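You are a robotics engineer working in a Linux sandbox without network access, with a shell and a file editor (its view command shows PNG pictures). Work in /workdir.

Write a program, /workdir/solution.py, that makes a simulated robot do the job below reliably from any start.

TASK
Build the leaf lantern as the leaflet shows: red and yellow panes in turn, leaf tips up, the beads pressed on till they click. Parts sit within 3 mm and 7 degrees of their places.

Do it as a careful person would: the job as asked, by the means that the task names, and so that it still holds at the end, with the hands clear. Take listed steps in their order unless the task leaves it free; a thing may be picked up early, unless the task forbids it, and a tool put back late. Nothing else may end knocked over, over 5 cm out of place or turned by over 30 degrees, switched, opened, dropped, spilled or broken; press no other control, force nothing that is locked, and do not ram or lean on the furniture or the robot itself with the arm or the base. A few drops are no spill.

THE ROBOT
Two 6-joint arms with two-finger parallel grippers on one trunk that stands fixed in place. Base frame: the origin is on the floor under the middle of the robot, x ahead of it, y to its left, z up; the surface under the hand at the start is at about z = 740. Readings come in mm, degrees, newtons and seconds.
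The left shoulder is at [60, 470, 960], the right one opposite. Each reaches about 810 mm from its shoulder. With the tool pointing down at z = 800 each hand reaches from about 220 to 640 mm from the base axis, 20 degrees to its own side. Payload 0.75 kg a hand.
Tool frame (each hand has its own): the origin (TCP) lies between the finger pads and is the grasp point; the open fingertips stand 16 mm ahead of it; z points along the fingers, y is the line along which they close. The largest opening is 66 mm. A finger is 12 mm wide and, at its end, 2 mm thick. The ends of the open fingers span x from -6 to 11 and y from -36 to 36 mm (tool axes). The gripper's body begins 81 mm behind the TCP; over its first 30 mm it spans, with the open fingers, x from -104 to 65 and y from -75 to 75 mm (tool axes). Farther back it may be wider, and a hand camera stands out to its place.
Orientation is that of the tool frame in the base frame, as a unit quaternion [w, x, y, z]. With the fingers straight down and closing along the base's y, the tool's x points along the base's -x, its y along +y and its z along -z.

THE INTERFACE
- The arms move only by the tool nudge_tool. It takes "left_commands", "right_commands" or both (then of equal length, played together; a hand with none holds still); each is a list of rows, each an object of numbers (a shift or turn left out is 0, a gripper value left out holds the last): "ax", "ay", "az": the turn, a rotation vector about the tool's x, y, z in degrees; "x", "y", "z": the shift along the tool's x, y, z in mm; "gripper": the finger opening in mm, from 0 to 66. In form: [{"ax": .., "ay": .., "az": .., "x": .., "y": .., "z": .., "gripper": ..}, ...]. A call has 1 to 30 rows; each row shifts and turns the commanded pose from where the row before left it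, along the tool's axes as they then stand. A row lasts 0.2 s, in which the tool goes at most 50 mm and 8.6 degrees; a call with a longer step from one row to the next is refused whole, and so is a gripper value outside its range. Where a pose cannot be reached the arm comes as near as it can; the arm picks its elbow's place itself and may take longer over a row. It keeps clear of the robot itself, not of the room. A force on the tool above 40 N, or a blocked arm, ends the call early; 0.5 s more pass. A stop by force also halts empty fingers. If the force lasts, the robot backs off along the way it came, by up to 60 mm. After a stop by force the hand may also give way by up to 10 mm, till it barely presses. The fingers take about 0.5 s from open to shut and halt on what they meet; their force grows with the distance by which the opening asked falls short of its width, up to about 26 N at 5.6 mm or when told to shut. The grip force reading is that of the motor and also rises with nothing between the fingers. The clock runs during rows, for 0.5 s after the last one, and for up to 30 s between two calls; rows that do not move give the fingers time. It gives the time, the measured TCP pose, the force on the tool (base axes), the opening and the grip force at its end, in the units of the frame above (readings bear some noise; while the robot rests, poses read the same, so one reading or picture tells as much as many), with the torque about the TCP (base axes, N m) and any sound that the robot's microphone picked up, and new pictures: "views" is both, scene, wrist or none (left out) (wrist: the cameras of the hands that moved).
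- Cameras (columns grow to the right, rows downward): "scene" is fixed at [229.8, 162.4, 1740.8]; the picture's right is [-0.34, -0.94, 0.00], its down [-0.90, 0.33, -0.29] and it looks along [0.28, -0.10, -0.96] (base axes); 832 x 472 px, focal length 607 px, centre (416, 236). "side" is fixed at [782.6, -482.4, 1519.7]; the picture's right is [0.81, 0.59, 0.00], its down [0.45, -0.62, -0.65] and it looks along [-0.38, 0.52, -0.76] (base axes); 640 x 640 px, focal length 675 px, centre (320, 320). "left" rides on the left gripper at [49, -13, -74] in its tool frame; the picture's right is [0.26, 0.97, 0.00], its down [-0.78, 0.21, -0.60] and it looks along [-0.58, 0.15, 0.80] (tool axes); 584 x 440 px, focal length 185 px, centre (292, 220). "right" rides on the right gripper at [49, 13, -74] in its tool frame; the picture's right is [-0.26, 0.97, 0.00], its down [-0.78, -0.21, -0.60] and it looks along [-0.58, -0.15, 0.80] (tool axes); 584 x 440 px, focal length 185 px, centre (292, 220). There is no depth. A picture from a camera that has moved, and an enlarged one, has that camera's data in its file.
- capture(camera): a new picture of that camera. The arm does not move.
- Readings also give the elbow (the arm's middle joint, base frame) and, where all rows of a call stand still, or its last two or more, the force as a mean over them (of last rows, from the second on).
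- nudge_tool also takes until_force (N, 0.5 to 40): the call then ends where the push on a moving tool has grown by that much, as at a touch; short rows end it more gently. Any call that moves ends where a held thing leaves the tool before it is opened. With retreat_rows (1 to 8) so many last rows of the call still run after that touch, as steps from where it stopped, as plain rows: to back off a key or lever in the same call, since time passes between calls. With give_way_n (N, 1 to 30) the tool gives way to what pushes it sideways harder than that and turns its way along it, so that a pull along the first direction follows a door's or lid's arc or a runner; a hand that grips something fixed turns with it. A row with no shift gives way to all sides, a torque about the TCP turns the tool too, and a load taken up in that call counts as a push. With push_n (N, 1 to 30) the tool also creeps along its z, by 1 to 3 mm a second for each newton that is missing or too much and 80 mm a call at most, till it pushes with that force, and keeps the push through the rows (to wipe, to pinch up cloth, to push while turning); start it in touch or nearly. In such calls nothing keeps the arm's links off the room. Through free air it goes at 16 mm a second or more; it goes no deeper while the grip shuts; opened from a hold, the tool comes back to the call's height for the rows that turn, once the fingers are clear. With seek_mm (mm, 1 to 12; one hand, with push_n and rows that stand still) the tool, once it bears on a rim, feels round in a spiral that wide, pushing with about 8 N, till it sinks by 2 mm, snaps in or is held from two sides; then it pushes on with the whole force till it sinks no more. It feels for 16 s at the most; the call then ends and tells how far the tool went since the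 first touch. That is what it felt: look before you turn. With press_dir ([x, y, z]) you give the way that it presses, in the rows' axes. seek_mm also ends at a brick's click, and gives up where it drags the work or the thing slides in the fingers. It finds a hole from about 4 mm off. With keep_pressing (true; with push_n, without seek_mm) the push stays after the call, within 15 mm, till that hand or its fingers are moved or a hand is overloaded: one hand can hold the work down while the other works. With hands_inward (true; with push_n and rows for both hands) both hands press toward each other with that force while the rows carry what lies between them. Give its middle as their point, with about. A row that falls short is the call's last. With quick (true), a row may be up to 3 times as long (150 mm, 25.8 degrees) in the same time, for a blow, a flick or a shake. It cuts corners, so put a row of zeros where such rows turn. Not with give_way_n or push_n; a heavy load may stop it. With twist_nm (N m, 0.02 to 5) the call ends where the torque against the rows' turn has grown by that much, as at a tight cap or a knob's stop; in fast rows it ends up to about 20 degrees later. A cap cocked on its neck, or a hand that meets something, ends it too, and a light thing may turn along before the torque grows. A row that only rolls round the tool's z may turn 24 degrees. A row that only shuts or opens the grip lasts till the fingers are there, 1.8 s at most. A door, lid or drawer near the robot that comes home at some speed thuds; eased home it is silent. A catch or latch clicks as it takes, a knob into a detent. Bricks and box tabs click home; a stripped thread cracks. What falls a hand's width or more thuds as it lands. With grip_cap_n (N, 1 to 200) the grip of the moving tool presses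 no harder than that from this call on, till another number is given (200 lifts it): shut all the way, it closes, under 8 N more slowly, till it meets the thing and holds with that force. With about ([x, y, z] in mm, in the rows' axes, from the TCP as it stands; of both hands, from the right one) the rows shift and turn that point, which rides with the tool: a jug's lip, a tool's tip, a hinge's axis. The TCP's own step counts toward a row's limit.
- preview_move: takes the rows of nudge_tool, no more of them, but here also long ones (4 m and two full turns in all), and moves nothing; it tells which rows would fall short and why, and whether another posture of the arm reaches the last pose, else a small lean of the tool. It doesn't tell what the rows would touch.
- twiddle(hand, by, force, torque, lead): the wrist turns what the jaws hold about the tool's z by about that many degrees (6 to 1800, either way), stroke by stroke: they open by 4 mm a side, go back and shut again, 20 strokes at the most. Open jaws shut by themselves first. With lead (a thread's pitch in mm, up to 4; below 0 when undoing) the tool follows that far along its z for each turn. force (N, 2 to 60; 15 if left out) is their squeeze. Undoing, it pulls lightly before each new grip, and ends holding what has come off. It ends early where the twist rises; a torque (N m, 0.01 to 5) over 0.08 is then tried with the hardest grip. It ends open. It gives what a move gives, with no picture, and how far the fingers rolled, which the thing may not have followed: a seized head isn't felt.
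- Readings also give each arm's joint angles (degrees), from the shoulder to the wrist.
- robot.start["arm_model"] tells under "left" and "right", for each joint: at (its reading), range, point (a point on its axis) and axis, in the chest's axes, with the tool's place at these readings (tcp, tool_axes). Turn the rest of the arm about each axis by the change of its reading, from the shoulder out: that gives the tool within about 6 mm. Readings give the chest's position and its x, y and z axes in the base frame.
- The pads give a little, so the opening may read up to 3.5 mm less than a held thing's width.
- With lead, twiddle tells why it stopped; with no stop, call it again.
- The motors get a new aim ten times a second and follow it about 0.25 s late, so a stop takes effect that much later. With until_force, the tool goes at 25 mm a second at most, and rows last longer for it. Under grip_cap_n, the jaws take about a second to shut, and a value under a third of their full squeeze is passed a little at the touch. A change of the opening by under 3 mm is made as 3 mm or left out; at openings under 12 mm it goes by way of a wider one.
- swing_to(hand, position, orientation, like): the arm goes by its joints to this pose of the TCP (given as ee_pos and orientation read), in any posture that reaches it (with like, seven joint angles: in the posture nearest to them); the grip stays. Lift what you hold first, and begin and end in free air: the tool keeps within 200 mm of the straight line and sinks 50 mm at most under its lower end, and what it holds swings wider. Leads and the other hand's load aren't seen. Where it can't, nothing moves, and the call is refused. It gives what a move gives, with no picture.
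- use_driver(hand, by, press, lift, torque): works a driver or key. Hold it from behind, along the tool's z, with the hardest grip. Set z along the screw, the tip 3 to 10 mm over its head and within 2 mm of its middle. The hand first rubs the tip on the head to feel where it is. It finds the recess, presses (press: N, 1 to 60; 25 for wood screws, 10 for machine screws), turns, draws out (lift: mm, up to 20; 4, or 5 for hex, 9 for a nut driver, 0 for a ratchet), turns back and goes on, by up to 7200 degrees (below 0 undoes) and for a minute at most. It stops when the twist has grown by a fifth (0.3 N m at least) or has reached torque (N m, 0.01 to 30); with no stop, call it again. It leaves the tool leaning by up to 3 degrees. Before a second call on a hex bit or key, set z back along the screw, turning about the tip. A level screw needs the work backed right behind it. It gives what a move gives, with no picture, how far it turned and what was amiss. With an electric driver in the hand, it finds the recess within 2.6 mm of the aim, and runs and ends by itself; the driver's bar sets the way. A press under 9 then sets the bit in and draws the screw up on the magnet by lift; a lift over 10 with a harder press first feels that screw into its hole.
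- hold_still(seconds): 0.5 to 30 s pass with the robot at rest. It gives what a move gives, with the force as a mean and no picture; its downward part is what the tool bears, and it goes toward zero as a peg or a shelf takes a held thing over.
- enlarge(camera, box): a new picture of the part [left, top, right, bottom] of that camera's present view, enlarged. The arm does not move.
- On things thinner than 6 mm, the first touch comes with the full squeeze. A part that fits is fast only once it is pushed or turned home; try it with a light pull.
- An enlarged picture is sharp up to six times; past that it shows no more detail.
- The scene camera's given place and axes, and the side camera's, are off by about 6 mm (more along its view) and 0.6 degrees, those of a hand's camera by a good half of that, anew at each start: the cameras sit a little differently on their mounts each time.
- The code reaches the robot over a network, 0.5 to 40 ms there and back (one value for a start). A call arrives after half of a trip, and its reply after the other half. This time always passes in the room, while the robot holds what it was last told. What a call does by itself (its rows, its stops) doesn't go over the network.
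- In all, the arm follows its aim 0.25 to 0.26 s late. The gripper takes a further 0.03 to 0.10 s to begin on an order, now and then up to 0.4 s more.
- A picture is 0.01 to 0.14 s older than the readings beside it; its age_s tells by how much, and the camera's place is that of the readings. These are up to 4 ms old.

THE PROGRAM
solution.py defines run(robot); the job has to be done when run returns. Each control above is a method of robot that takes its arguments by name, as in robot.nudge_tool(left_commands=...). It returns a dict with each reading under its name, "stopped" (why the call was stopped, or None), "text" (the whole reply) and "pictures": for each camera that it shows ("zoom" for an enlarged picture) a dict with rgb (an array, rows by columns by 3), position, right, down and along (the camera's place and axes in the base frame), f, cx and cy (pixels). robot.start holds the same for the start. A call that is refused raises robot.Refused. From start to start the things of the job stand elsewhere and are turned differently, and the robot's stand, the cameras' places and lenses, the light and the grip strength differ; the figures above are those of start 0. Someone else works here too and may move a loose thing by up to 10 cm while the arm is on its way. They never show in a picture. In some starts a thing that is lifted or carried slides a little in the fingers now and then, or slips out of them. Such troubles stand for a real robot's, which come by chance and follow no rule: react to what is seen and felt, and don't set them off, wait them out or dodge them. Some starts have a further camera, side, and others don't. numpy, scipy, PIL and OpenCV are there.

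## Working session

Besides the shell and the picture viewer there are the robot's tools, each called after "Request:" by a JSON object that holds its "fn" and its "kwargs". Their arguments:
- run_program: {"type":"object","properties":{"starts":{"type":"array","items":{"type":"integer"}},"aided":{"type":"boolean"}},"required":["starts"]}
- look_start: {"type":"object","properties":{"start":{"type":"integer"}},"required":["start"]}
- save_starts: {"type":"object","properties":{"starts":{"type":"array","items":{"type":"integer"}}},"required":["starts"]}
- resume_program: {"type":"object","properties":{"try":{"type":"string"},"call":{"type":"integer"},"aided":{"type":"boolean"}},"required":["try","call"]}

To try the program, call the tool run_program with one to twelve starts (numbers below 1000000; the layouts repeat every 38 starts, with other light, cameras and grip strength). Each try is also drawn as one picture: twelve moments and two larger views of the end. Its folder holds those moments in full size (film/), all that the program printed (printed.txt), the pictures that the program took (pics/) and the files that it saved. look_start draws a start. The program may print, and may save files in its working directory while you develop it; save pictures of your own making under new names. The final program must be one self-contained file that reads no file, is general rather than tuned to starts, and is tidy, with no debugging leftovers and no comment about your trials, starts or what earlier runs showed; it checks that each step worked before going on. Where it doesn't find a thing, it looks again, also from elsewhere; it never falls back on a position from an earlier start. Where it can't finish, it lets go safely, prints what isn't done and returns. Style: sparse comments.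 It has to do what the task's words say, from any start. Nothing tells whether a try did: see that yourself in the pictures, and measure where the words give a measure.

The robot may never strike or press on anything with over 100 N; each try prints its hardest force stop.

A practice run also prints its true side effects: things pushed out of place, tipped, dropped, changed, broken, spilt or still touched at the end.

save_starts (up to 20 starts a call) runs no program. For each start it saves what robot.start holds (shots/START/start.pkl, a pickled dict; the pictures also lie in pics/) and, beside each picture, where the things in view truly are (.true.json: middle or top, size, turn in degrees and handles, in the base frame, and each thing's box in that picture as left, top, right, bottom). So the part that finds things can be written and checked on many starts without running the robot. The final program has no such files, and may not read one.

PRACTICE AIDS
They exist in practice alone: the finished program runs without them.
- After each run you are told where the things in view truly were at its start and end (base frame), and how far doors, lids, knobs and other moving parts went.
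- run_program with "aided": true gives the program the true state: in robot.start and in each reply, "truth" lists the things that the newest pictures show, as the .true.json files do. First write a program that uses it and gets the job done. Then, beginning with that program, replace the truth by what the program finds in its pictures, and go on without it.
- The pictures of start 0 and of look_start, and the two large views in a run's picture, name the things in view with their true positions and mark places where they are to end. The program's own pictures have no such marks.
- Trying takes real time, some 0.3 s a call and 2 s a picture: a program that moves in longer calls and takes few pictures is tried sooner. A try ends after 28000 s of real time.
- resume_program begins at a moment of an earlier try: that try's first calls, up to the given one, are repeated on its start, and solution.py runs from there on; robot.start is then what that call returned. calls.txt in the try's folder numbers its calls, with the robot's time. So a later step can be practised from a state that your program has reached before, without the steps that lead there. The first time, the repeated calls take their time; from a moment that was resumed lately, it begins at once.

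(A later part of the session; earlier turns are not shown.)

```bash
cd /workdir; ls; wc -l src/*; for s in 38 40; do echo == $s; grep -E '^(tea|post|pane|roof|bead|click) |TROUBLE|!!|Stopped|search|examine|press|SHORT|SLID' runs/026_start$s/log.txt | cut -c1-220 | tail -30; done
```

```text
__pycache__
a.txt
b.txt
build.py
dev.py
e1.py
lib.py
log.txt
mont.py
pics
plot.py
runs
shots
show.py
solution.py
src
src_bak1
src_bak2
src_bak3
start0
sub.py
summ.py
t1.py
t10.py
t11.py
t12.py
t13.py
t14.py
t15.py
t16.py
t17.py
t18.py
t19.py
t2.py
t20.py
t21.py
t22.py
t23.py
t24.py
t25.py
t3.py
t4.py
t5.py
t6.py
t7.py
t8.py
t9.py
t_fit.py
t_fr.py
t_g2.py
t_g3.py
t_g4.py
t_grid.py
t_hand.py
t_rect.py
    92 src/a_geom.py
   202 src/b_view.py
   461 src/c_arm.py
   222 src/d_shapes.py
   138 src/e_sight.py
   147 src/f_bench.py
   223 src/g_plan.py
    84 src/h_moves.py
   597 src/i_job.py
    15 src/z_main.py
  2181 total
== 38
tea light 0 from [376.52 167.34   0.  ] 1.3 [('take', 'l', ((0, 0, 13), 0, 15), 0), ('fit', 'l', ((0, 0, 13), 0, 15), 0)]
tea light 0 from [375.46 167.23  13.13] 0.9 [('fit', 'l', ((0, 0, 13), 0, 15), 1)]
post 5 from [530.32 380.54   1.  ] 1.9 [('take', 'l', ((0, 0, 85), 30, 30), 0), ('fit', 'l', ((0, 0, 85), 30, 30), 0)]
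post 5 from [529.34 379.82  21.29] 1.0 [('fit', 'l', ((0, 0, 85), 30, 30), 1)]
post 4 from [610.51 380.59   1.  ] 1.6 [('take', 'l', ((0, 0, 85), 90, 30), 0), ('fit', 'l', ((0, 0, 85), 90, 30), 0)]
post 4 from [609.12 379.7   19.45] 0.8 [('fit', 'l', ((0, 0, 85), 90, 30), 1)]
post 0 from [610.13 270.21   1.  ] 1.3 [('take', 'l', ((0, 0, 85), 90, 15), 0), ('fit', 'l', ((0, 0, 85), 90, 15), 0)]
post 0 from [610.28 270.03  24.61] 1.1 [('fit', 'l', ((0, 0, 85), 90, 15), 1)]
post 3 from [610.4  325.34   1.  ] 0.5 [('take', 'l', ((0, 0, 85), 30, 15), 0), ('fit', 'l', ((0, 0, 85), 30, 15), 0)]
post 3 from [611.87 324.93  22.28] 0.4 [('fit', 'l', ((0, 0, 85), 30, 15), 1)]
post 1 from [530.12 325.18   1.  ] 0.3 [('take', 'l', ((0, 0, 85), 30, 0), 0), ('fit', 'l', ((0, 0, 85), 30, 0), 0)]
post 1 from [531.35 324.54  21.69] 0.4 [('fit', 'l', ((0, 0, 85), 30, 0), 1)]
post 2 from [530.06 270.1    1.  ] 0.2 [('take', 'l', ((0, 0, 85), 90, 0), 0), ('fit', 'l', ((0, 0, 85), 90, 0), 0)]
post 2 from [530.86 269.84  23.8 ] 0.1 [('fit', 'l', ((0, 0, 85), 90, 0), 1)]
pane 5 from [ 605.39 -214.95    0.03] 97.7 [('take', 'r', ((0, -16, 40), 90, 42), 0), ('offer', 'r', ((0, -16, 40), 90, 42), 0), ('take', 'l', ((0, -14, 74), 90, 52), 0), ('fit', 'l', ((0, -14, 74), 90, 52), 0)]
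pane 5 from [ 604.06 -216.01   23.31] 10.3 [('offer', 'r', ((0, -16, 40), 90, 42), 1), ('take', 'l', ((0, -14, 74), 90, 52), 0), ('fit', 'l', ((0, -14, 74), 90, 52), 0)]
pane 5 from [331.45  -7.13 198.04] 4.6 [('fit', 'l', ((0, -14, 74), 90, 52), 1)]
pane 4 from [ 500.22 -214.94    0.02] 22.4 [('take', 'r', ((0, -14, 74), 90, 42), 0), ('fit', 'r', ((0, -14, 74), 90, 42), 0)]
pane 4 from [ 498.06 -216.1    21.15] 4.3 [('fit', 'r', ((0, -14, 74), 90, 42), 1)]
pane 3 from [ 605.14 -129.77    0.03] 86.1 [('take', 'r', ((0, 0, 77), 0, 42), 0), ('fit', 'r', ((0, 0, 77), 0, 42), 0)]
pane 3 from [ 603.18 -131.8    19.31] 4.9 [('fit', 'r', ((0, 0, 77), 0, 42), 1)]
pane 2 from [ 500.13 -129.77    0.02] 16.7 [('take', 'r', ((0, 0, 76), 90, 52), 0), ('fit', 'r', ((0, 0, 76), 90, 52), 0)]
pane 2 from [ 499.02 -133.58   21.06] 4.5 [('fit', 'r', ((0, 0, 76), 90, 52), 1)]
pane 0 from [500.14 -44.64   0.03] 10.5 [('take', 'r', ((0, -16, 40), 90, 62), 0), ('offer', 'r', ((0, -16, 40), 90, 62), 0), ('take', 'l', ((0, 0, 76), 90, 30), 0), ('fit', 'l', ((0, 0, 76), 90, 30), 0)]
pane 0 from [499.05 -44.69  19.73] 8.4 [('offer', 'r', ((0, -16, 40), 90, 62), 1), ('take', 'l', ((0, 0, 76), 90, 30), 0), ('fit', 'l', ((0, 0, 76), 90, 30), 0)]
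pane 0 from [322.3  -19.   198.02] 2.1 [('fit', 'l', ((0, 0, 76), 90, 30), 1)]
Stopped: the hands have no way to fit a pane.
== 40
tea light 0 from [338.38  84.08   0.  ] 0.3 [('take', 'l', ((0, 0, 13), 0, 0), 0), ('fit', 'l', ((0, 0, 13), 0, 0), 0)]
tea light 0 from [336.9   85.57  13.96] 0.4 [('fit', 'l', ((0, 0, 13), 0, 0), 1)]
post 5 from [560.42 430.44   1.  ] 0.5 [('take', 'l', ((0, 0, 85), 30, 15), 0), ('fit', 'l', ((0, 0, 85), 30, 15), 0)]
post 5 from [559.03 430.28  21.2 ] 0.4 [('fit', 'l', ((0, 0, 85), 30, 15), 1)]
post 4 from [560.19 320.64   1.  ] 0.7 [('take', 'l', ((0, 0, 85), 90, 15), 0), ('fit', 'l', ((0, 0, 85), 90, 15), 0)]
post 4 from [560.29 320.82  20.15] 0.4 [('fit', 'l', ((0, 0, 85), 90, 15), 1)]
post 0 from [480.18 430.41   1.  ] 0.3 [('take', 'l', ((0, 0, 85), 30, 0), 0), ('fit', 'l', ((0, 0, 85), 30, 0), 0)]
post 0 from [480.38 429.58  22.39] 0.3 [('fit', 'l', ((0, 0, 85), 30, 0), 1)]
post 1 from [560.53 375.42   1.  ] 0.2 [('take', 'l', ((0, 0, 85), 30, 0), 0), ('fit', 'l', ((0, 0, 85), 30, 0), 0)]
post 1 from [560.17 374.8   21.66] 0.2 [('fit', 'l', ((0, 0, 85), 30, 0), 1)]
post 2 from [480.32 375.52   1.  ] 0.2 [('take', 'l', ((0, 0, 85), 30, 0), 0), ('fit', 'l', ((0, 0, 85), 30, 0), 0)]
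post 2 from [480.56 375.19  24.08] 0.2 [('fit', 'l', ((0, 0, 85), 30, 0), 1)]
post 3 from [480.46 320.62   1.  ] 0.2 [('take', 'l', ((0, 0, 85), 30, 0), 0), ('fit', 'l', ((0, 0, 85), 30, 0), 0)]
post 3 from [480.54 319.9   21.71] 0.1 [('fit', 'l', ((0, 0, 85), 30, 0), 1)]
pane 4 from [ 555.25 -165.08    0.04] 92.5 [('take', 'r', ((0, 0, 76), 90, 52), 0), ('fit', 'r', ((0, 0, 76), 90, 52), 0)]
  TROUBLE a part binds in its seat
pane 4 from [ 555.33 -166.63    0.23] 92.6 [('take', 'r', ((0, -14, 74), 90, 52), 0), ('fit', 'r', ((0, -14, 74), 90, 52), 0)]
pane 4 from [ 555.2  -168.72   18.65] 4.5 [('fit', 'r', ((0, -14, 74), 90, 52), 1)]
pane 5 from [450.     5.33   0.03] 15.5 [('take', 'l', ((0, 0, 76), 90, 15), 0), ('fit', 'l', ((0, 0, 76), 90, 15), 0)]
pane 5 from [448.38   7.42  20.9 ] 1.8 [('fit', 'l', ((0, 0, 76), 90, 15), 1)]
pane 3 from [ 449.84 -165.01    0.03] 11.9 [('take', 'r', ((0, 0, 77), 0, 42), 0), ('fit', 'r', ((0, 0, 77), 0, 42), 0)]
pane 3 from [ 448.33 -165.21   19.22] 5.3 [('fit', 'r', ((0, 0, 77), 0, 42), 1)]
pane 1 from [450.   -79.74   0.03] 5.6 [('take', 'l', ((0, -14, 74), 90, 42), 0), ('fit', 'l', ((0, -14, 74), 90, 42), 0)]
pane 1 from [447.75 -79.2   20.16] 4.2 [('fit', 'l', ((0, -14, 74), 90, 42), 1)]
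pane 2 from [555.12 -79.9    0.03] 86.4 [('take', 'r', ((0, -14, 74), 90, 52), 0), ('fit', 'r', ((0, -14, 74), 90, 52), 0)]
pane 2 from [553.99 -80.42  20.64] 4.6 [('fit', 'r', ((0, -14, 74), 90, 52), 1)]
Stopped: the hands have no way to fit a pane.
```

```bash
cd /workdir; cat src/g_plan.py src/i_job.py
```

```text
# ---------------------------------------------------------------- planning

# A grasp's pose is the tool's in the thing's frame; slack is how much less room than usual will do for it.
Grasp = collections.namedtuple("Grasp", "name pose width opening cost slack", defaults=[0])
# The fitting: how high over its place the part meets its seat, how high it is clear of it, how far it may slide home.
Handling = collections.namedtuple("Handling", "grasps turns entry clear drops lift hands")
Step = collections.namedtuple("Step", "verb arm grasp T")
STAND_OFF, ROOMY, TRANSFER = 45.0, 16.0, 5.0


def grasps(points, yaws, tilts, width, opening, pad, cost=0.0):
    return [Grasp((p, yaw, tilt), pointing(p, yaw, tilt) @ shift(-pad[0], 0, -pad[1]), width, opening,
                  cost + 0.2 * i + abs(tilt) / 90) for i, p in enumerate(points) for yaw in yaws for tilt in tilts]


def turns(count):
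    return np.array([turn(EZ, 360 * k / count) for k in range(count)])


TILTS = (0, 15, 30, 42, 52, 62)
HANDLING = {
    LIGHT: Handling(grasps([(0, 0, 13)], [0], TILTS[:5], 38, 54, (3, 12)), turns(24), RECESS, RECESS + 5, [0], 15, False),
    POST: Handling(grasps([(0, 0, 85), (0, 0, 60), (0, 0, 32)], [30, 90], TILTS + (-25, 90, -90), 16, 32, (1.5, 5)),
                   turns(3), TENON, TENON + 5, [0], 20, True),
    PANE: Handling(grasps([(0, 0, 76), (0, 13, 78), (0, -14, 74), (0, -16, 40), (0, -16, 20)], [90], TILTS + (-25, 72, 90), 3, 18, (2, 8))
                   + grasps([(0, 0, 77), (0, 0, 45), (0, 0, 22)], [0], TILTS + (90, -90), PANE_WIDE, 66, (2, 10), 1.0),
                   turns(2), POST_TOP - TENON, PIN_TOP - TENON + 5, [0, 8, 16, 24, 32, 40, 48], 20, True),
    ROOF: Handling(grasps([(0, 0, 26.5)], [0, 15, 30, 45], TILTS[:5], 26, 46, (2, 7)),
                   turns(6), PIN_TOP - POST_TOP, PIN_TOP - POST_TOP + 6, [0], 15, False),
    BEAD: Handling(grasps([(0, 0, BEAD_HIGH / 2)], [0], range(-165, 181, 15), 15.6, 29, (2.5, 12.5)),
                   turns(24), PIN_TOP - POST_TOP - ROOF_THICK, PIN_TOP - POST_TOP - ROOF_THICK + 5, [0, 2, 4], 15, False),
}
POKES = [poke for tilt in TILTS[:4] for poke in grasps([(0, 0, BEAD_HIGH)], [0], [tilt], 0, 0, (6 if tilt else 2, 16))]


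def strain(q):
    """How ill a posture suits fine work."""
    q = np.degrees(q)
    return 2.5 * soft(q[2], 55, 15) ** 2 + 1.5 * soft(q[4], 45, 12) ** 2 + abs(q[3]) / 150 + abs(q[5]) / 300


def awkward(tool):
    """A cost for slanted fingers, more so with the camera on their upper side."""
    return 1.2 * abs(tool[2, 0]) ** 2 + 2.5 * max(tool[2, 0], 0) + 8 * abs(tool[2, 1])


def wrist_within(arm, tools, reach=597):
    wrists = tools[..., :3, :3] @ arm.chain.wrist_in_tool + tools[..., :3, 3]
    return np.linalg.norm(wrists - apply(arm.cal.stand(), arm.chain.shoulder), axis=-1) < reach


def postures(arm, grasp, kind, T, rise):
    """The thing's like-looking poses at T that the arm reaches with this grasp, also that much higher; best first."""
    poses, found, margins = T @ HANDLING[kind].turns, [], (17 - 3 * grasp.slack, 13 - 2 * grasp.slack)
    tools = poses @ grasp.pose
    fine = (tools[:, 2, 2] < -0.4 + grasp.slack / 10) & (np.abs(tools[:, 2, 1]) < 0.2)
    fine &= wrist_within(arm, raised(tools, rise), 602 + 2 * grasp.slack)
    for pose, tool in zip(poses[fine], tools[fine]):
        low, high = arm.reachable(tool, *margins), arm.reachable(raised(tool, rise), *margins)
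        if low is not None and high is not None and arm.reachable(tool @ shift(z=-STAND_OFF), 8, 6) is not None:
            found.append((max(strain(low), strain(high)) + awkward(tool), pose))
    return sorted(found, key=lambda f: f[0])


def tightness(arm, grasp, tool, rise, obstacles):
    """A cost for little room round the hand as it opens, backs off or rises; None if there is none."""
    least = 6.0
    for opening, T in ([(grasp.opening, tool @ shift(z=-d)) for d in (0, 15, 30, STAND_OFF)]
                       + [(grasp.width, raised(tool, z)) for z in (0, 12, rise)]):
        least = obstacles.room(arm.hand.cloud(opening), T, least)
        if least < 1 - 0.7 * grasp.slack:
            return None
    return (6 - least) / 4


def taking(arm, grasp, kind, T, obstacles, lift):
    """The best way to take up or set down a thing at T with this grasp: its cost and the thing's pose."""
    best = None
    for cost, pose in postures(arm, grasp, kind, T, lift):
        if best is None or cost + 0.4 < best[0]:
            tight = tightness(arm, grasp, pose @ grasp.pose, lift, obstacles)
            if tight is not None and (best is None or cost + tight < best[0]):
                best = cost + tight, pose
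    return best


def seating(arm, grasp, kind, pose, obstacles, limit=99.0):
    """The cost, if under the limit, of fitting a part in this very pose, and how far it is to slide home."""
    best, handling = None, HANDLING[kind]
    for drop in handling.drops:
        if drop / 20 + 0.4 < limit:
            tight = tightness(arm, grasp, raised(pose @ grasp.pose, drop), handling.clear - drop, obstacles)
            if tight is not None and drop / 20 + tight < limit:
                limit = drop / 20 + tight
                best = limit, drop
    return best


def fitting(arm, grasp, kind, T, obstacles):
    """The best way to fit a part at T with this grasp: its cost and the part's pose."""
    best = None
    for cost, pose in postures(arm, grasp, kind, T, HANDLING[kind].clear):
        seat = seating(arm, grasp, kind, pose, obstacles, (best[0] if best else 99) - cost)
        if seat:
            best = cost + seat[0], pose
    return best and (best[0] + grasp.cost, best[1])


def handing(giver, held, taker, grasp, kind):
    """The best meeting of two hands on a thing: its cost, the giver's pose, and the thing's as the taker sees it."""
    best, sign = None, 1 if giver.side == "left" else -1
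    hand = Obstacles(giver.hand.solids(np.eye(4), held.opening))
    for twist in HANDLING[kind].turns:
        across = inv(held.pose) @ twist @ grasp.pose
        room = hand.room(taker.hand.cloud(grasp.opening), across, 24)
        if room < 12 or hand.room(taker.hand.cloud(grasp.opening), across @ shift(z=-25), 24) < 12:
            continue
        tools = np.array([pointing((x, sign * 10, 250), -sign * yaw, tilt)
                          for x in (330, 400) for yaw in (20, 50, 80) for tilt in (0, 25, 50)])
        for tool in tools[wrist_within(giver, tools, 585) & wrist_within(taker, tools @ across, 585)]:
            qs = giver.reachable(tool), taker.reachable(tool @ across), taker.reachable(tool @ across @ shift(z=-STAND_OFF))
            if all(q is not None for q in qs) and (tool @ across)[2, 2] < -0.2:
                cost = (strain(qs[0]) + strain(qs[1])) / 2 + (24 - room) / 6
                if best is None or cost < best[0]:
                    best = cost, tool, tool @ inv(held.pose) @ twist
    return best


def rests(bench, arms, thing):
    """Poses in which a thing can be set down on a free part of the mat, to be taken anew."""
    size, rim = thing.kind.radius, 30 + thing.kind.radius
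    xs, ys = (np.arange(a + rim, b - rim, 10.0) for a, b in zip(bench.low, bench.high))
    spots = np.array([(x, y, 6) for x in xs for y in ys])
    free = np.min([solid.distance(apply(inv(T), spots)) for solid, T in bench.solids(thing)], 0) - size
    far = [np.linalg.norm(spots - apply(arm.cal.stand(), arm.chain.shoulder), axis=1) for arm in arms]
    for distance in (np.maximum(*far), *far):
        for spot in spots[free > 15][np.argsort((np.maximum(distance, 430) - 2 * np.minimum(free, 65))[free > 15])[:1]]:
            yield shift(*spot[:2])
            if thing.kind is BEAD:
                yield from (upright((*spot[:2], 7.8), yaw) @ ON_SIDE @ shift(z=-BEAD_HIGH / 2) for yaw in ALL_ROUND)


def route(bench, arms, things, goal, failures, slack):
    """The cheapest steps that bring one of the things to the goal, by way of the other hand or the mat if need be.

    things gives for each the cost of choosing it; steps that have failed cost more.
    """
    kind = next(iter(things)).kind
    handling = HANDLING[kind]
    holder = next((arm for arm in arms if arm.thing in things), None)
    options = [grasp._replace(slack=slack) for grasp in handling.grasps] + ([holder.held(slack + 1)] if holder else [])
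    holds = [(arm, i) for arm in arms for i in range(len(handling.grasps))]
    around = functools.cache(lambda thing: Obstacles(bench.fixed + bench.solids(thing)))
    seated = Obstacles(bench.fixed + bench.solids(*[t for t in things if t.sunk or holder]))
    spots = functools.cache(lambda thing: list(rests(bench, arms, thing)))
    fits = functools.cache(lambda arm, i: fitting(arm, options[i], kind, goal, seated))
    least = min([fits(*hold)[0] for hold in holds if fits(*hold)], default=None)
    if least is None:
        return None
    queue, count, done = [], itertools.count(), set()

    def rest_of(state):
        hold = state[1:] if isinstance(state[1], Arm) else None
        return 0 if state[1] == "goal" else least if not hold else min((fits(*hold) or [99])[0], least + TRANSFER)

    def push(cost, state, steps, work=None):
        if state not in done:
            heapq.heappush(queue, (cost + rest_of(state), next(count), cost, state, steps, work))

    @functools.cache
    def on_bench(verb, thing, spot, arm, i):
        T, sunk = (thing.T, thing.sunk) if spot is None else (spots(thing)[spot], 0)
        found = taking(arm, options[i], kind, T, around(thing), handling.lift + sunk)
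        return found and (found[0], [Step(verb, arm, options[i], found[1])])

    def hand_over(arm, i, j):
        found = handing(arm, options[i], arm.other, options[j], kind)
        return found and (found[0], [Step("offer", arm, options[i], found[1]), Step("take", arm.other, options[j], found[2])])

    def fit_in(arm, i):
        return fits(arm, i) and (fits(arm, i)[0], [Step("fit", arm, options[i], fits(arm, i)[1])])

    for thing in [holder.thing] if holder else things:
        push(0 if holder else things[thing], (thing, holder, len(options) - 1) if holder else (thing, None), [])
    while queue:
        _, _, cost, state, steps, work = heapq.heappop(queue)
        if state in done or cost > 4 * TRANSFER + 20 + things[state[0]]:
            continue
        if work:
            found = work()
            if found:
                shunned = sum(2 * failures[step.verb, step.arm, step.grasp.name] ** 2 for step in found[1])
                push(cost + found[0] + shunned, state, steps + found[1])
            continue
        done.add(state)
        thing, where = state[:2]
        if where == "goal":
            return thing, steps, cost
        if not isinstance(where, Arm):
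            for arm, i in holds:
                push(cost, (thing, arm, i), steps, functools.partial(on_bench, "take", thing, where, arm, i))
            continue
        arm, i = state[1:]
        push(cost, (thing, "goal"), steps, functools.partial(fit_in, arm, i))
        if handling.hands:
            for j in range(len(handling.grasps)):
                push(cost + TRANSFER, (thing, arm.other, j), steps, functools.partial(hand_over, arm, i, j))
        else:
            for spot in range(len(spots(thing))):
                push(cost + TRANSFER, (thing, spot), steps, functools.partial(on_bench, "rest", thing, spot, arm, i))


def best_route(*problem):
    """A route with the usual room, or with less where that saves much."""
    best = None
    for slack in (0, 1, 2):
        if best is None or len(best[1]) > 4:
            found = route(*problem, slack)
            if found and (best is None or found[2] + 4 * slack < best[2]):
                best = found[0], found[1], found[2] + 4 * slack
    return best


# ---------------------------------------------------------------- the job

POST_FOOT = BASE_TOP - TENON
SLOTS = {
    LIGHT: [shift(z=BASE_TOP - RECESS)],
    POST: [S @ upright((0, 0, POST_FOOT), 180) for S in SPOKES],
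    PANE: [turn(EZ, 30 + 60 * k) @ shift(PIN_RING * math.cos(30 * RAD), 0, BASE_TOP) for k in range(6)],
    ROOF: [shift(z=POST_FOOT + POST_TOP)],
    BEAD: [S @ shift(z=POST_FOOT + POST_TOP + ROOF_THICK) for S in SPOKES],
}
KIT = [(BASE, 1, None), (POST, 6, None), (ROOF, 1, None), (LIGHT, 1, None), (PANE, 3, "red"), (PANE, 3, "yellow"),
       (BEAD, 6, None)]
FIRST_LOOKS = [(330, 130, 175, -20, 0), (330, 130, 170, -95, 0), (350, 150, 170, 50, 0), (440, 50, 175, -25, 25),
               (290, 270, 170, 0, -20), (450, 240, 175, -10, 15)]
PRESSES = [(force, 0) for force in (3, 6, 9, 12)] + [(force, sway) for force in (15, 20) for sway in (0, -5, 5, 0)]
NEAR, FAR = (70, 100, 140, 190), (130, 160, 200, 250)


def corners(things):
    return np.concatenate([apply(t.T, t.kind.points) for t in things])


def apart(kind, A, B):
    """How far the corners of a thing lie apart in two poses."""
    return np.linalg.norm(apply(A, kind.points) - apply(like(kind, B, A), kind.points), axis=1).max()


def like(kind, T, goal):
    """Of the poses that look like T, the nearest to the goal."""
    poses = T @ (turns(6) if kind is BASE else HANDLING[kind].turns)
    return max(poses, key=lambda pose: np.trace(pose[:3, :3].T @ goal[:3, :3]))


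def face_on(normal):
    return lambda sight: 6 * (1 - abs(sight @ normal))


class Job:
    def __init__(self, robot):
        self.arms = left, right = Arm(robot, "left"), Arm(robot, "right")
        left.other, right.other, right.heard = right, left, left.heard
        self.bench = self.base = self.lost = self.slot = None
        self.failures, self.costs, self.colours = collections.Counter(), {}, None

    # ------------------------------------------------------------ moving

    def obstacles(self, arm):
        return Obstacles(self.bench.fixed + self.bench.solids(arm.thing) + arm.other.solids())

    def moved(self, arm, done):
        """After a move: is all well with the arm and what it holds?"""
        if arm.thing:
            arm.thing.T = arm.pose @ arm.hold
            if arm.width < arm.held_width - min(4, arm.held_width / 2):
                thing, arm.thing = arm.thing, None
                raise Lost(thing, "slipped out of the fingers")
        if not done:
            raise Trouble("the %s arm was stopped" % arm.side)

    def line(self, arm, T, **options):
        self.moved(arm, arm.line(T, **options))

    def settle(self, arm, T, tip=(0, 0, 0), tol=(0.6, 1.5, 0.8)):
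        off = arm.settle(T, tip, tol)
        self.moved(arm, True)
        return off

    def travel(self, arm, T, opening=None, parking=False):
        if not (parking or arm.other.parked or arm.other.thing):
            self.park(arm.other)
        obstacles, width = self.obstacles(arm), arm.width if opening is None else opening
        A, B = way_out(arm, arm.pose, obstacles, arm.width, width), way_out(arm, T, obstacles, width, arm.width)
        path = way_between(arm, A, B, obstacles, (arm.width, width))
        arm.parked = False
        if np.abs(gap(arm.pose, A)).max() > 1:
< truncated lines 301-546 >
...elf, arm, pose):
        """Bring the free hand to watch a fitting that the holding hand's camera can't judge."""
        tools = [raised(pose, h) @ inv(arm.hold) @ shift(z=-back) for h in (0, 45, 90) for back in (0, STAND_OFF)]
        busy = [s for T in tools if (q := arm.reachable(T, 3, 2)) is not None for s in arm.solids(q)]
        if arm.thing.kind is ROOF:
            return self.go_see(apply(pose, ring(75, -25)), (190, 230, 280), unlike([], 25), busy)
        if arm.thing.kind is PANE and arm.grasp.width < PANE_WIDE / 2:
            return self.go_see(apply(pose, block((0,), (-15, 15), (112, 130, 150))), FAR, face_on(pose[:3, 0]), busy)

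    def fit(self, thing, arm, grasp, pose):
        kind, handling = thing.kind, HANDLING[thing.kind]
        place, foot = inv(self.base.T) @ pose, kind.points[kind.points[:, 2] < 1]

        def tool(height, aside=(0, 0)):
            return shift(*aside, height) @ self.base.T @ place @ inv(arm.hold)

        def measure():
            low = apply(thing.T, kind.points[kind.points[:, 2] < 25])
            views = self.look(arm, np.r_[low, low - (0, 0, 15)])
            if kind is not ROOF:
                self.feel_lantern(views)
            elif watcher:
                self.feel_lantern(self.look(watcher, corners(self.lantern())))
            if kind is PANE and watcher:
                views += self.watch(watcher, np.r_[corners([thing]), apply(pose, block((-10, 10), (-42, 42), (40, 108)))])
            self.feel_hold(arm, views)
            TR(arm.robot)  # dev

        error = lambda: gap(self.base.T @ place, arm.pose @ arm.hold) / DEG  # dev
        self.travel(arm, tool(handling.clear + 5))
        watcher = self.post_watcher(arm, pose)
        measure()
        self.settle(arm, tool(handling.clear), arm.hold[:3, 3], (1, 2, 1))
        probe, aside = min(handling.entry, 8), np.zeros(2)
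        arm.heard.clear()
        for attempt in range(8):
            self.line(arm, tool(handling.entry + 4, aside), step=6)
            measure()
            off = self.settle(arm, tool(handling.entry + 3, aside), arm.hold[:3, 3], (0.45, 1.2, 0.7))
            P('  hover', error(), round(off, 2))  # dev
            self.line(arm, tool(handling.entry - probe, aside), step=4, free=False, pause=1)
            P('  probe', error(), arm.force)  # dev
            measure()
            P('  seen', error())  # dev
            miss = apply(thing.T, foot) - apply(self.base.T @ place, foot)
            entered = miss[:, 2].max() < handling.entry - probe / 2 + 0.5 and np.linalg.norm(miss[:, :2].mean(0)) < 3.5
            if entered or arm.clicked():
                seat = seating(arm, arm.held(3), kind, self.base.T @ place, Obstacles(self.bench.fixed + self.bench.solids(thing)))
                break
            aside = ring(0.5 + attempt * 0.12, 0, 1, 137 * attempt)[0, :2] * (attempt > 0)
        else:
            seat = None
        if not seat:
            thing.sunk = probe
            self.draw(arm, tool(handling.clear))
            raise Trouble("the %s does not go in" % kind.name)
        self.line(arm, tool(seat[1] - 1), step=10, free=False)
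        if kind is BEAD and not seat[1]:
            self.press(arm, tool(0), apply(arm.hold, kind.middle))
        P('  home', error(), arm.force, seat[1])  # dev
        thing.T, thing.slot = self.base.T @ place, self.slot
        self.let_go(arm, grasp)
        thing.fast = kind is not BEAD or arm.clicked()
        if kind is not BEAD:
            self.check(thing, self.watch(watcher or arm, np.r_[corners([thing]), corners([thing]) + (0, 0, 15)], thing), seat[1])

    def press(self, arm, home, tip):
        """Press ever harder, swaying so that the bead comes upright on its pin, till it clicks or the fingers slip."""
        q, point, out, side = arm.q, apply(home, tip), -inward(arm, home), 0
        for force, sway in PRESSES:
            if arm.clicked() or apply(arm.pose, tip)[2] < point[2] - 3:
                break
            if not arm.press(q, point, out * (side + sway) - EZ * force):
                break
            side += 0.7 * (arm.force @ out + sway - 3)
            P('  press', force, sway, apply(arm.pose, tip) - point, round(arm.force @ out, 1), round(arm.force[2], 1), round(side, 1), arm.heard)  # dev

    def click(self, bead):
        """Press a bead home with the tips of the shut fingers."""
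        obstacles = Obstacles(self.bench.fixed + self.bench.solids(bead))
        ways = [(found[0] + 3 * poke.cost + arm.parked + self.failures["click", arm, poke.name], arm, poke, found[1])
                for arm in self.arms for poke in POKES if (found := taking(arm, poke, BEAD, bead.T, obstacles, 20))]
        if not ways or self.failures["click"] > 5:
            raise Defeat("a bead could not be pressed home")
        _, arm, poke, pose = min(ways, key=lambda way: way[0])
        self.failures.update(["click", ("click", arm, poke.name)])
        place, tip = inv(self.base.T) @ pose @ poke.pose, apply(inv(poke.pose), (0, 0, BEAD_HIGH))
        P('click', arm.side, poke.name)  # dev
        self.travel(arm, raised(self.base.T @ place, 20), 0)
        self.feel_lantern(self.look(arm, corners([bead]) - (0, 0, 8)))
        home = self.base.T @ place
        self.line(arm, raised(home, 7), step=6)
        off = self.settle(arm, raised(home, 5), tip, (0.6, 1.5, 2))
        P('  over', round(off, 2), apply(arm.pose, tip) - apply(home, tip))  # dev
        self.line(arm, raised(home, 1), step=4, free=False)
        self.press(arm, home, tip)
        SHOW('pressed', self.look(arm, corners([bead])), [bead], []); TR(arm.robot)  # dev
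        self.line(arm, raised(home, 20), step=6, free=False, pause=1)
        bead.fast = arm.clicked()
        if not bead.fast:
            self.check(bead, self.watch(arm, corners([bead]) - (0, 0, 8), bead), 0)

    def check(self, part, views, drop):
        """See that a part which was let go sits in its place."""
        kind, sights = part.kind, []
        for more in (True, True, False):
            there = self.bench.refit(part, views, (0.7, 0.7, 0.5), (0.7, 0.7, 1))
            found = self.bench.refit(part, views, (2.5, 2.5, 2.5 + drop / 2), (3, 3, 3))
            astray = found.share > there.share + 0.08 and apart(kind, part.T, found.T) > 3
            P('  check', gap(part.T, found.T) / DEG, round(there.share, 2), round(found.share, 2), there.count); TR(self.arms[0].robot)  # dev
            if views: SHOW('check', views, [Thing(kind, found.T)], self.bench.solids(part))  # dev
            if there.count > 15 and there.share > 0.4 and not astray:
                return
            pts = apply(part.T, kind.middle + 0.5 * (kind.points - kind.middle))
            if more and (arm := self.go_see(pts, FAR, unlike(sights, 35))):
                views = views + self.watch(arm, corners([part]), part)
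                sights.append(unit(arm.pose[:3, 3] - part.middle))
        if there.count > 15 and max(there.share, found.share) < 0.25:
            part.slot = None
            raise Lost(part, "is not in its place")
        if astray:
            part.sunk = max(0, part.T[2, 3] + HANDLING[kind].entry - found.T[2, 3])
            part.T, part.slot = found.T, None
            raise Trouble("the %s is not home" % kind.name)

    # ------------------------------------------------------------ the steps of the leaflet

    def open_slots(self, kind):
        return sorted(set(range(len(SLOTS[kind]))) - {part.slot for part in self.bench.all(kind) if part.fast})

    def next_slot(self, kind):
        """The open slot that would suffer most from being left to the last, unless its best pane is still hemmed in."""
        def cost(k, others):
            obstacles = Obstacles(self.bench.fixed + self.bench.solids() + [
                s for j in others if j != k for s in Thing(kind, self.base.T @ SLOTS[kind][j]).solids])
            best = 99
            for grasp in sorted(HANDLING[kind].grasps, key=lambda g: g.cost):
                for arm in self.arms if grasp.cost < best else ():
                    best = min(best, (fitting(arm, grasp, kind, self.base.T @ SLOTS[kind][k], obstacles) or [99])[0])
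            return best

        @functools.cache
        def regret(k):
            loose = self.loose(kind, k)
            found = loose and self.plan(loose, kind, k)
            return found[2] - self.match(loose, [j for j in slots if j % 2 == k % 2]) if found else 99

        slots = self.open_slots(kind)
        if len(slots) == 1:
            return slots[0]
        order = sorted(slots, key=lambda k: 0.99 * cost(k, ()) - cost(k, slots))
        for k in order:
            if kind is not PANE or regret(k) < 4:
                return k
        return min(order, key=regret)

    def loose(self, kind, slot):
        things = [t for t in self.bench.all(kind, self.colours[slot] if kind is PANE else None) if t.slot is None]
        return [t for t in things if t.sunk] or things

    def match(self, panes, slots):
        """The least cost of bringing these panes to these slots."""
        return min((sum(self.costs.get(pair, 10) for pair in zip(order, slots)) for order in itertools.permutations(panes)))

    def lay_out(self):
        """Reckon what each pane would cost in each slot, and choose which slots are to be the red ones."""
        panes, bench = self.bench.all(PANE), copy.copy(self.bench)
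        for pane, k in itertools.product(panes, range(6)):
            bench.things = [t for t in self.bench.things if t is pane or t not in panes]
            found = best_route(bench, self.arms, {pane: 0}, self.base.T @ SLOTS[PANE][k], collections.Counter())
            self.costs[pane, k] = found[2] if found else 80
        reds, yellows = self.bench.all(PANE, "red"), self.bench.all(PANE, "yellow")
        first = min((0, 1), key=lambda k: self.match(reds, range(k, 6, 2)) + self.match(yellows, range(1 - k, 6, 2)))
        self.colours = ["red" if k % 2 == first else "yellow" for k in range(6)]

    def plan(self, loose, kind, slot):
        others = [k for k in self.open_slots(PANE) if k != slot and k % 2 == slot % 2]
        things = {thing: self.match([t for t in loose if t is not thing], others) if kind is PANE else 0 for thing in loose}
        return best_route(self.bench, self.arms, things, self.base.T @ SLOTS[kind][slot], self.failures)

    def advance(self, kind):
        """Plan from the present state, and take the plan's first step."""
        if self.lost:
            thing, self.lost = self.lost, None
            self.search(thing.kind, thing.middle)
        for part in self.bench.all(kind):
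            if part.slot == self.slot and self.bench.all(BASE):
                return self.click(part)
        loose = self.loose(kind, self.slot)
        if not loose or not self.bench.all(BASE):
            self.failures["search"] += 1
            if self.failures["search"] > 2:
                raise Defeat("a %s was not found" % (BASE if loose else kind).name)
            return self.search(BASE if loose else kind)
        found = self.plan(loose, kind, self.slot)
        if not found:
            for arm in self.arms:
                if arm.thing:
                    return self.put_down(arm)
            raise Defeat("the hands have no way to fit a " + kind.name)
        thing, steps, cost = found
        P(kind.name, self.slot, 'from', thing.T[:3, 3], round(cost, 1), [(s.verb, s.arm.side[0], s.grasp.name, s.grasp.slack) for s in steps])  # dev
        if not thing.sure:
            return self.examine(thing)
        for step in steps[:2 if steps[0].verb == "offer" else 1]:
            try:
                getattr(self, step.verb)(thing, *step[1:])
            except Lost:
                raise
            except Trouble:
                self.failures[step.verb, step.arm, step.grasp.name] += 1
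                raise

    def fill(self, kind):
        """Fit one part of a kind, going on from whatever happens."""
        self.failures.clear()
        self.slot, last = self.next_slot(kind), "too many steps"
        for _ in range(30):
            try:
                self.advance(kind)
            except Trouble as trouble:
                last = str(trouble)
                P('  TROUBLE', last); TR(self.arms[0].robot); checkpoint(self.arms[0].robot, self, 'trouble')  # dev
                if isinstance(trouble, Lost) and trouble.thing in self.bench.things:
                    self.lost = trouble.thing
                    self.bench.things.remove(self.lost)
            if self.slot not in self.open_slots(kind):
                return
        raise Defeat(last)

    def build(self):
        for kind in SLOTS:
            if kind is PANE:
                self.lay_out()
            if kind is BEAD and len(self.bench.all(BEAD)) < 6:
                self.search(BEAD)
            while self.open_slots(kind):
                self.fill(kind)
                checkpoint(self.arms[0].robot, self, '%s %d' % (kind.name, self.slot))  # dev

    def put_down(self, arm):
        """Set what the arm holds back in its place or on a free part of the mat, upright if that can be done."""
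        thing, grasp = arm.thing, arm.held(2)
        obstacles, spots = Obstacles(self.bench.fixed + self.bench.solids(thing)), list(rests(self.bench, self.arms, thing))
        for T in [thing.origin] + spots * (thing.kind not in (POST, PANE)):
            if found := taking(arm, grasp, thing.kind, T, obstacles, 15):
                return self.rest(thing, arm, grasp, found[1])
        pts, ways = np.r_[arm.hand.cloud(grasp.opening).pts, apply(arm.hold, thing.kind.points)], []
        for spot, yaw, tilt in itertools.product({(*T[:2, 3], 0) for T in spots}, ALL_ROUND, range(-60, 61, 15)):
            tool = pointing(spot, yaw, tilt)
            tool = raised(tool, 2 - apply(tool, pts)[:, 2].min())
            if arm.reachable(tool) is not None and room(arm, raised(tool, 5), obstacles, grasp.opening) > 4:
                ways.append((apply(tool @ arm.hold, thing.kind.middle)[2], tool))
        if not ways:
            raise Defeat("there is no free place for the " + thing.kind.name)
        tool = min(ways, key=lambda way: way[0])[1]
        self.travel(arm, raised(tool, 15))
        self.line(arm, tool, step=4, free=False)
        self.let_go(arm, grasp)
        raise Lost(thing, "was laid aside")

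    def finish(self):
        """Empty both hands and take them clear of the work."""
        for arm in sorted(self.arms, key=lambda arm: not arm.thing) * 2:
            try:
                if arm.thing:
                    self.put_down(arm)
                if not arm.parked:
                    self.park(arm)
            except (Trouble, Defeat) as trouble:
                print("While clearing the hands, %s." % trouble)

    def undone(self):
        counts = {kind: len(self.open_slots(kind) if self.bench else SLOTS[kind]) for kind in SLOTS}
        return ", ".join("%d x %s" % (count, kind.name) for kind, count in counts.items() if count)
```

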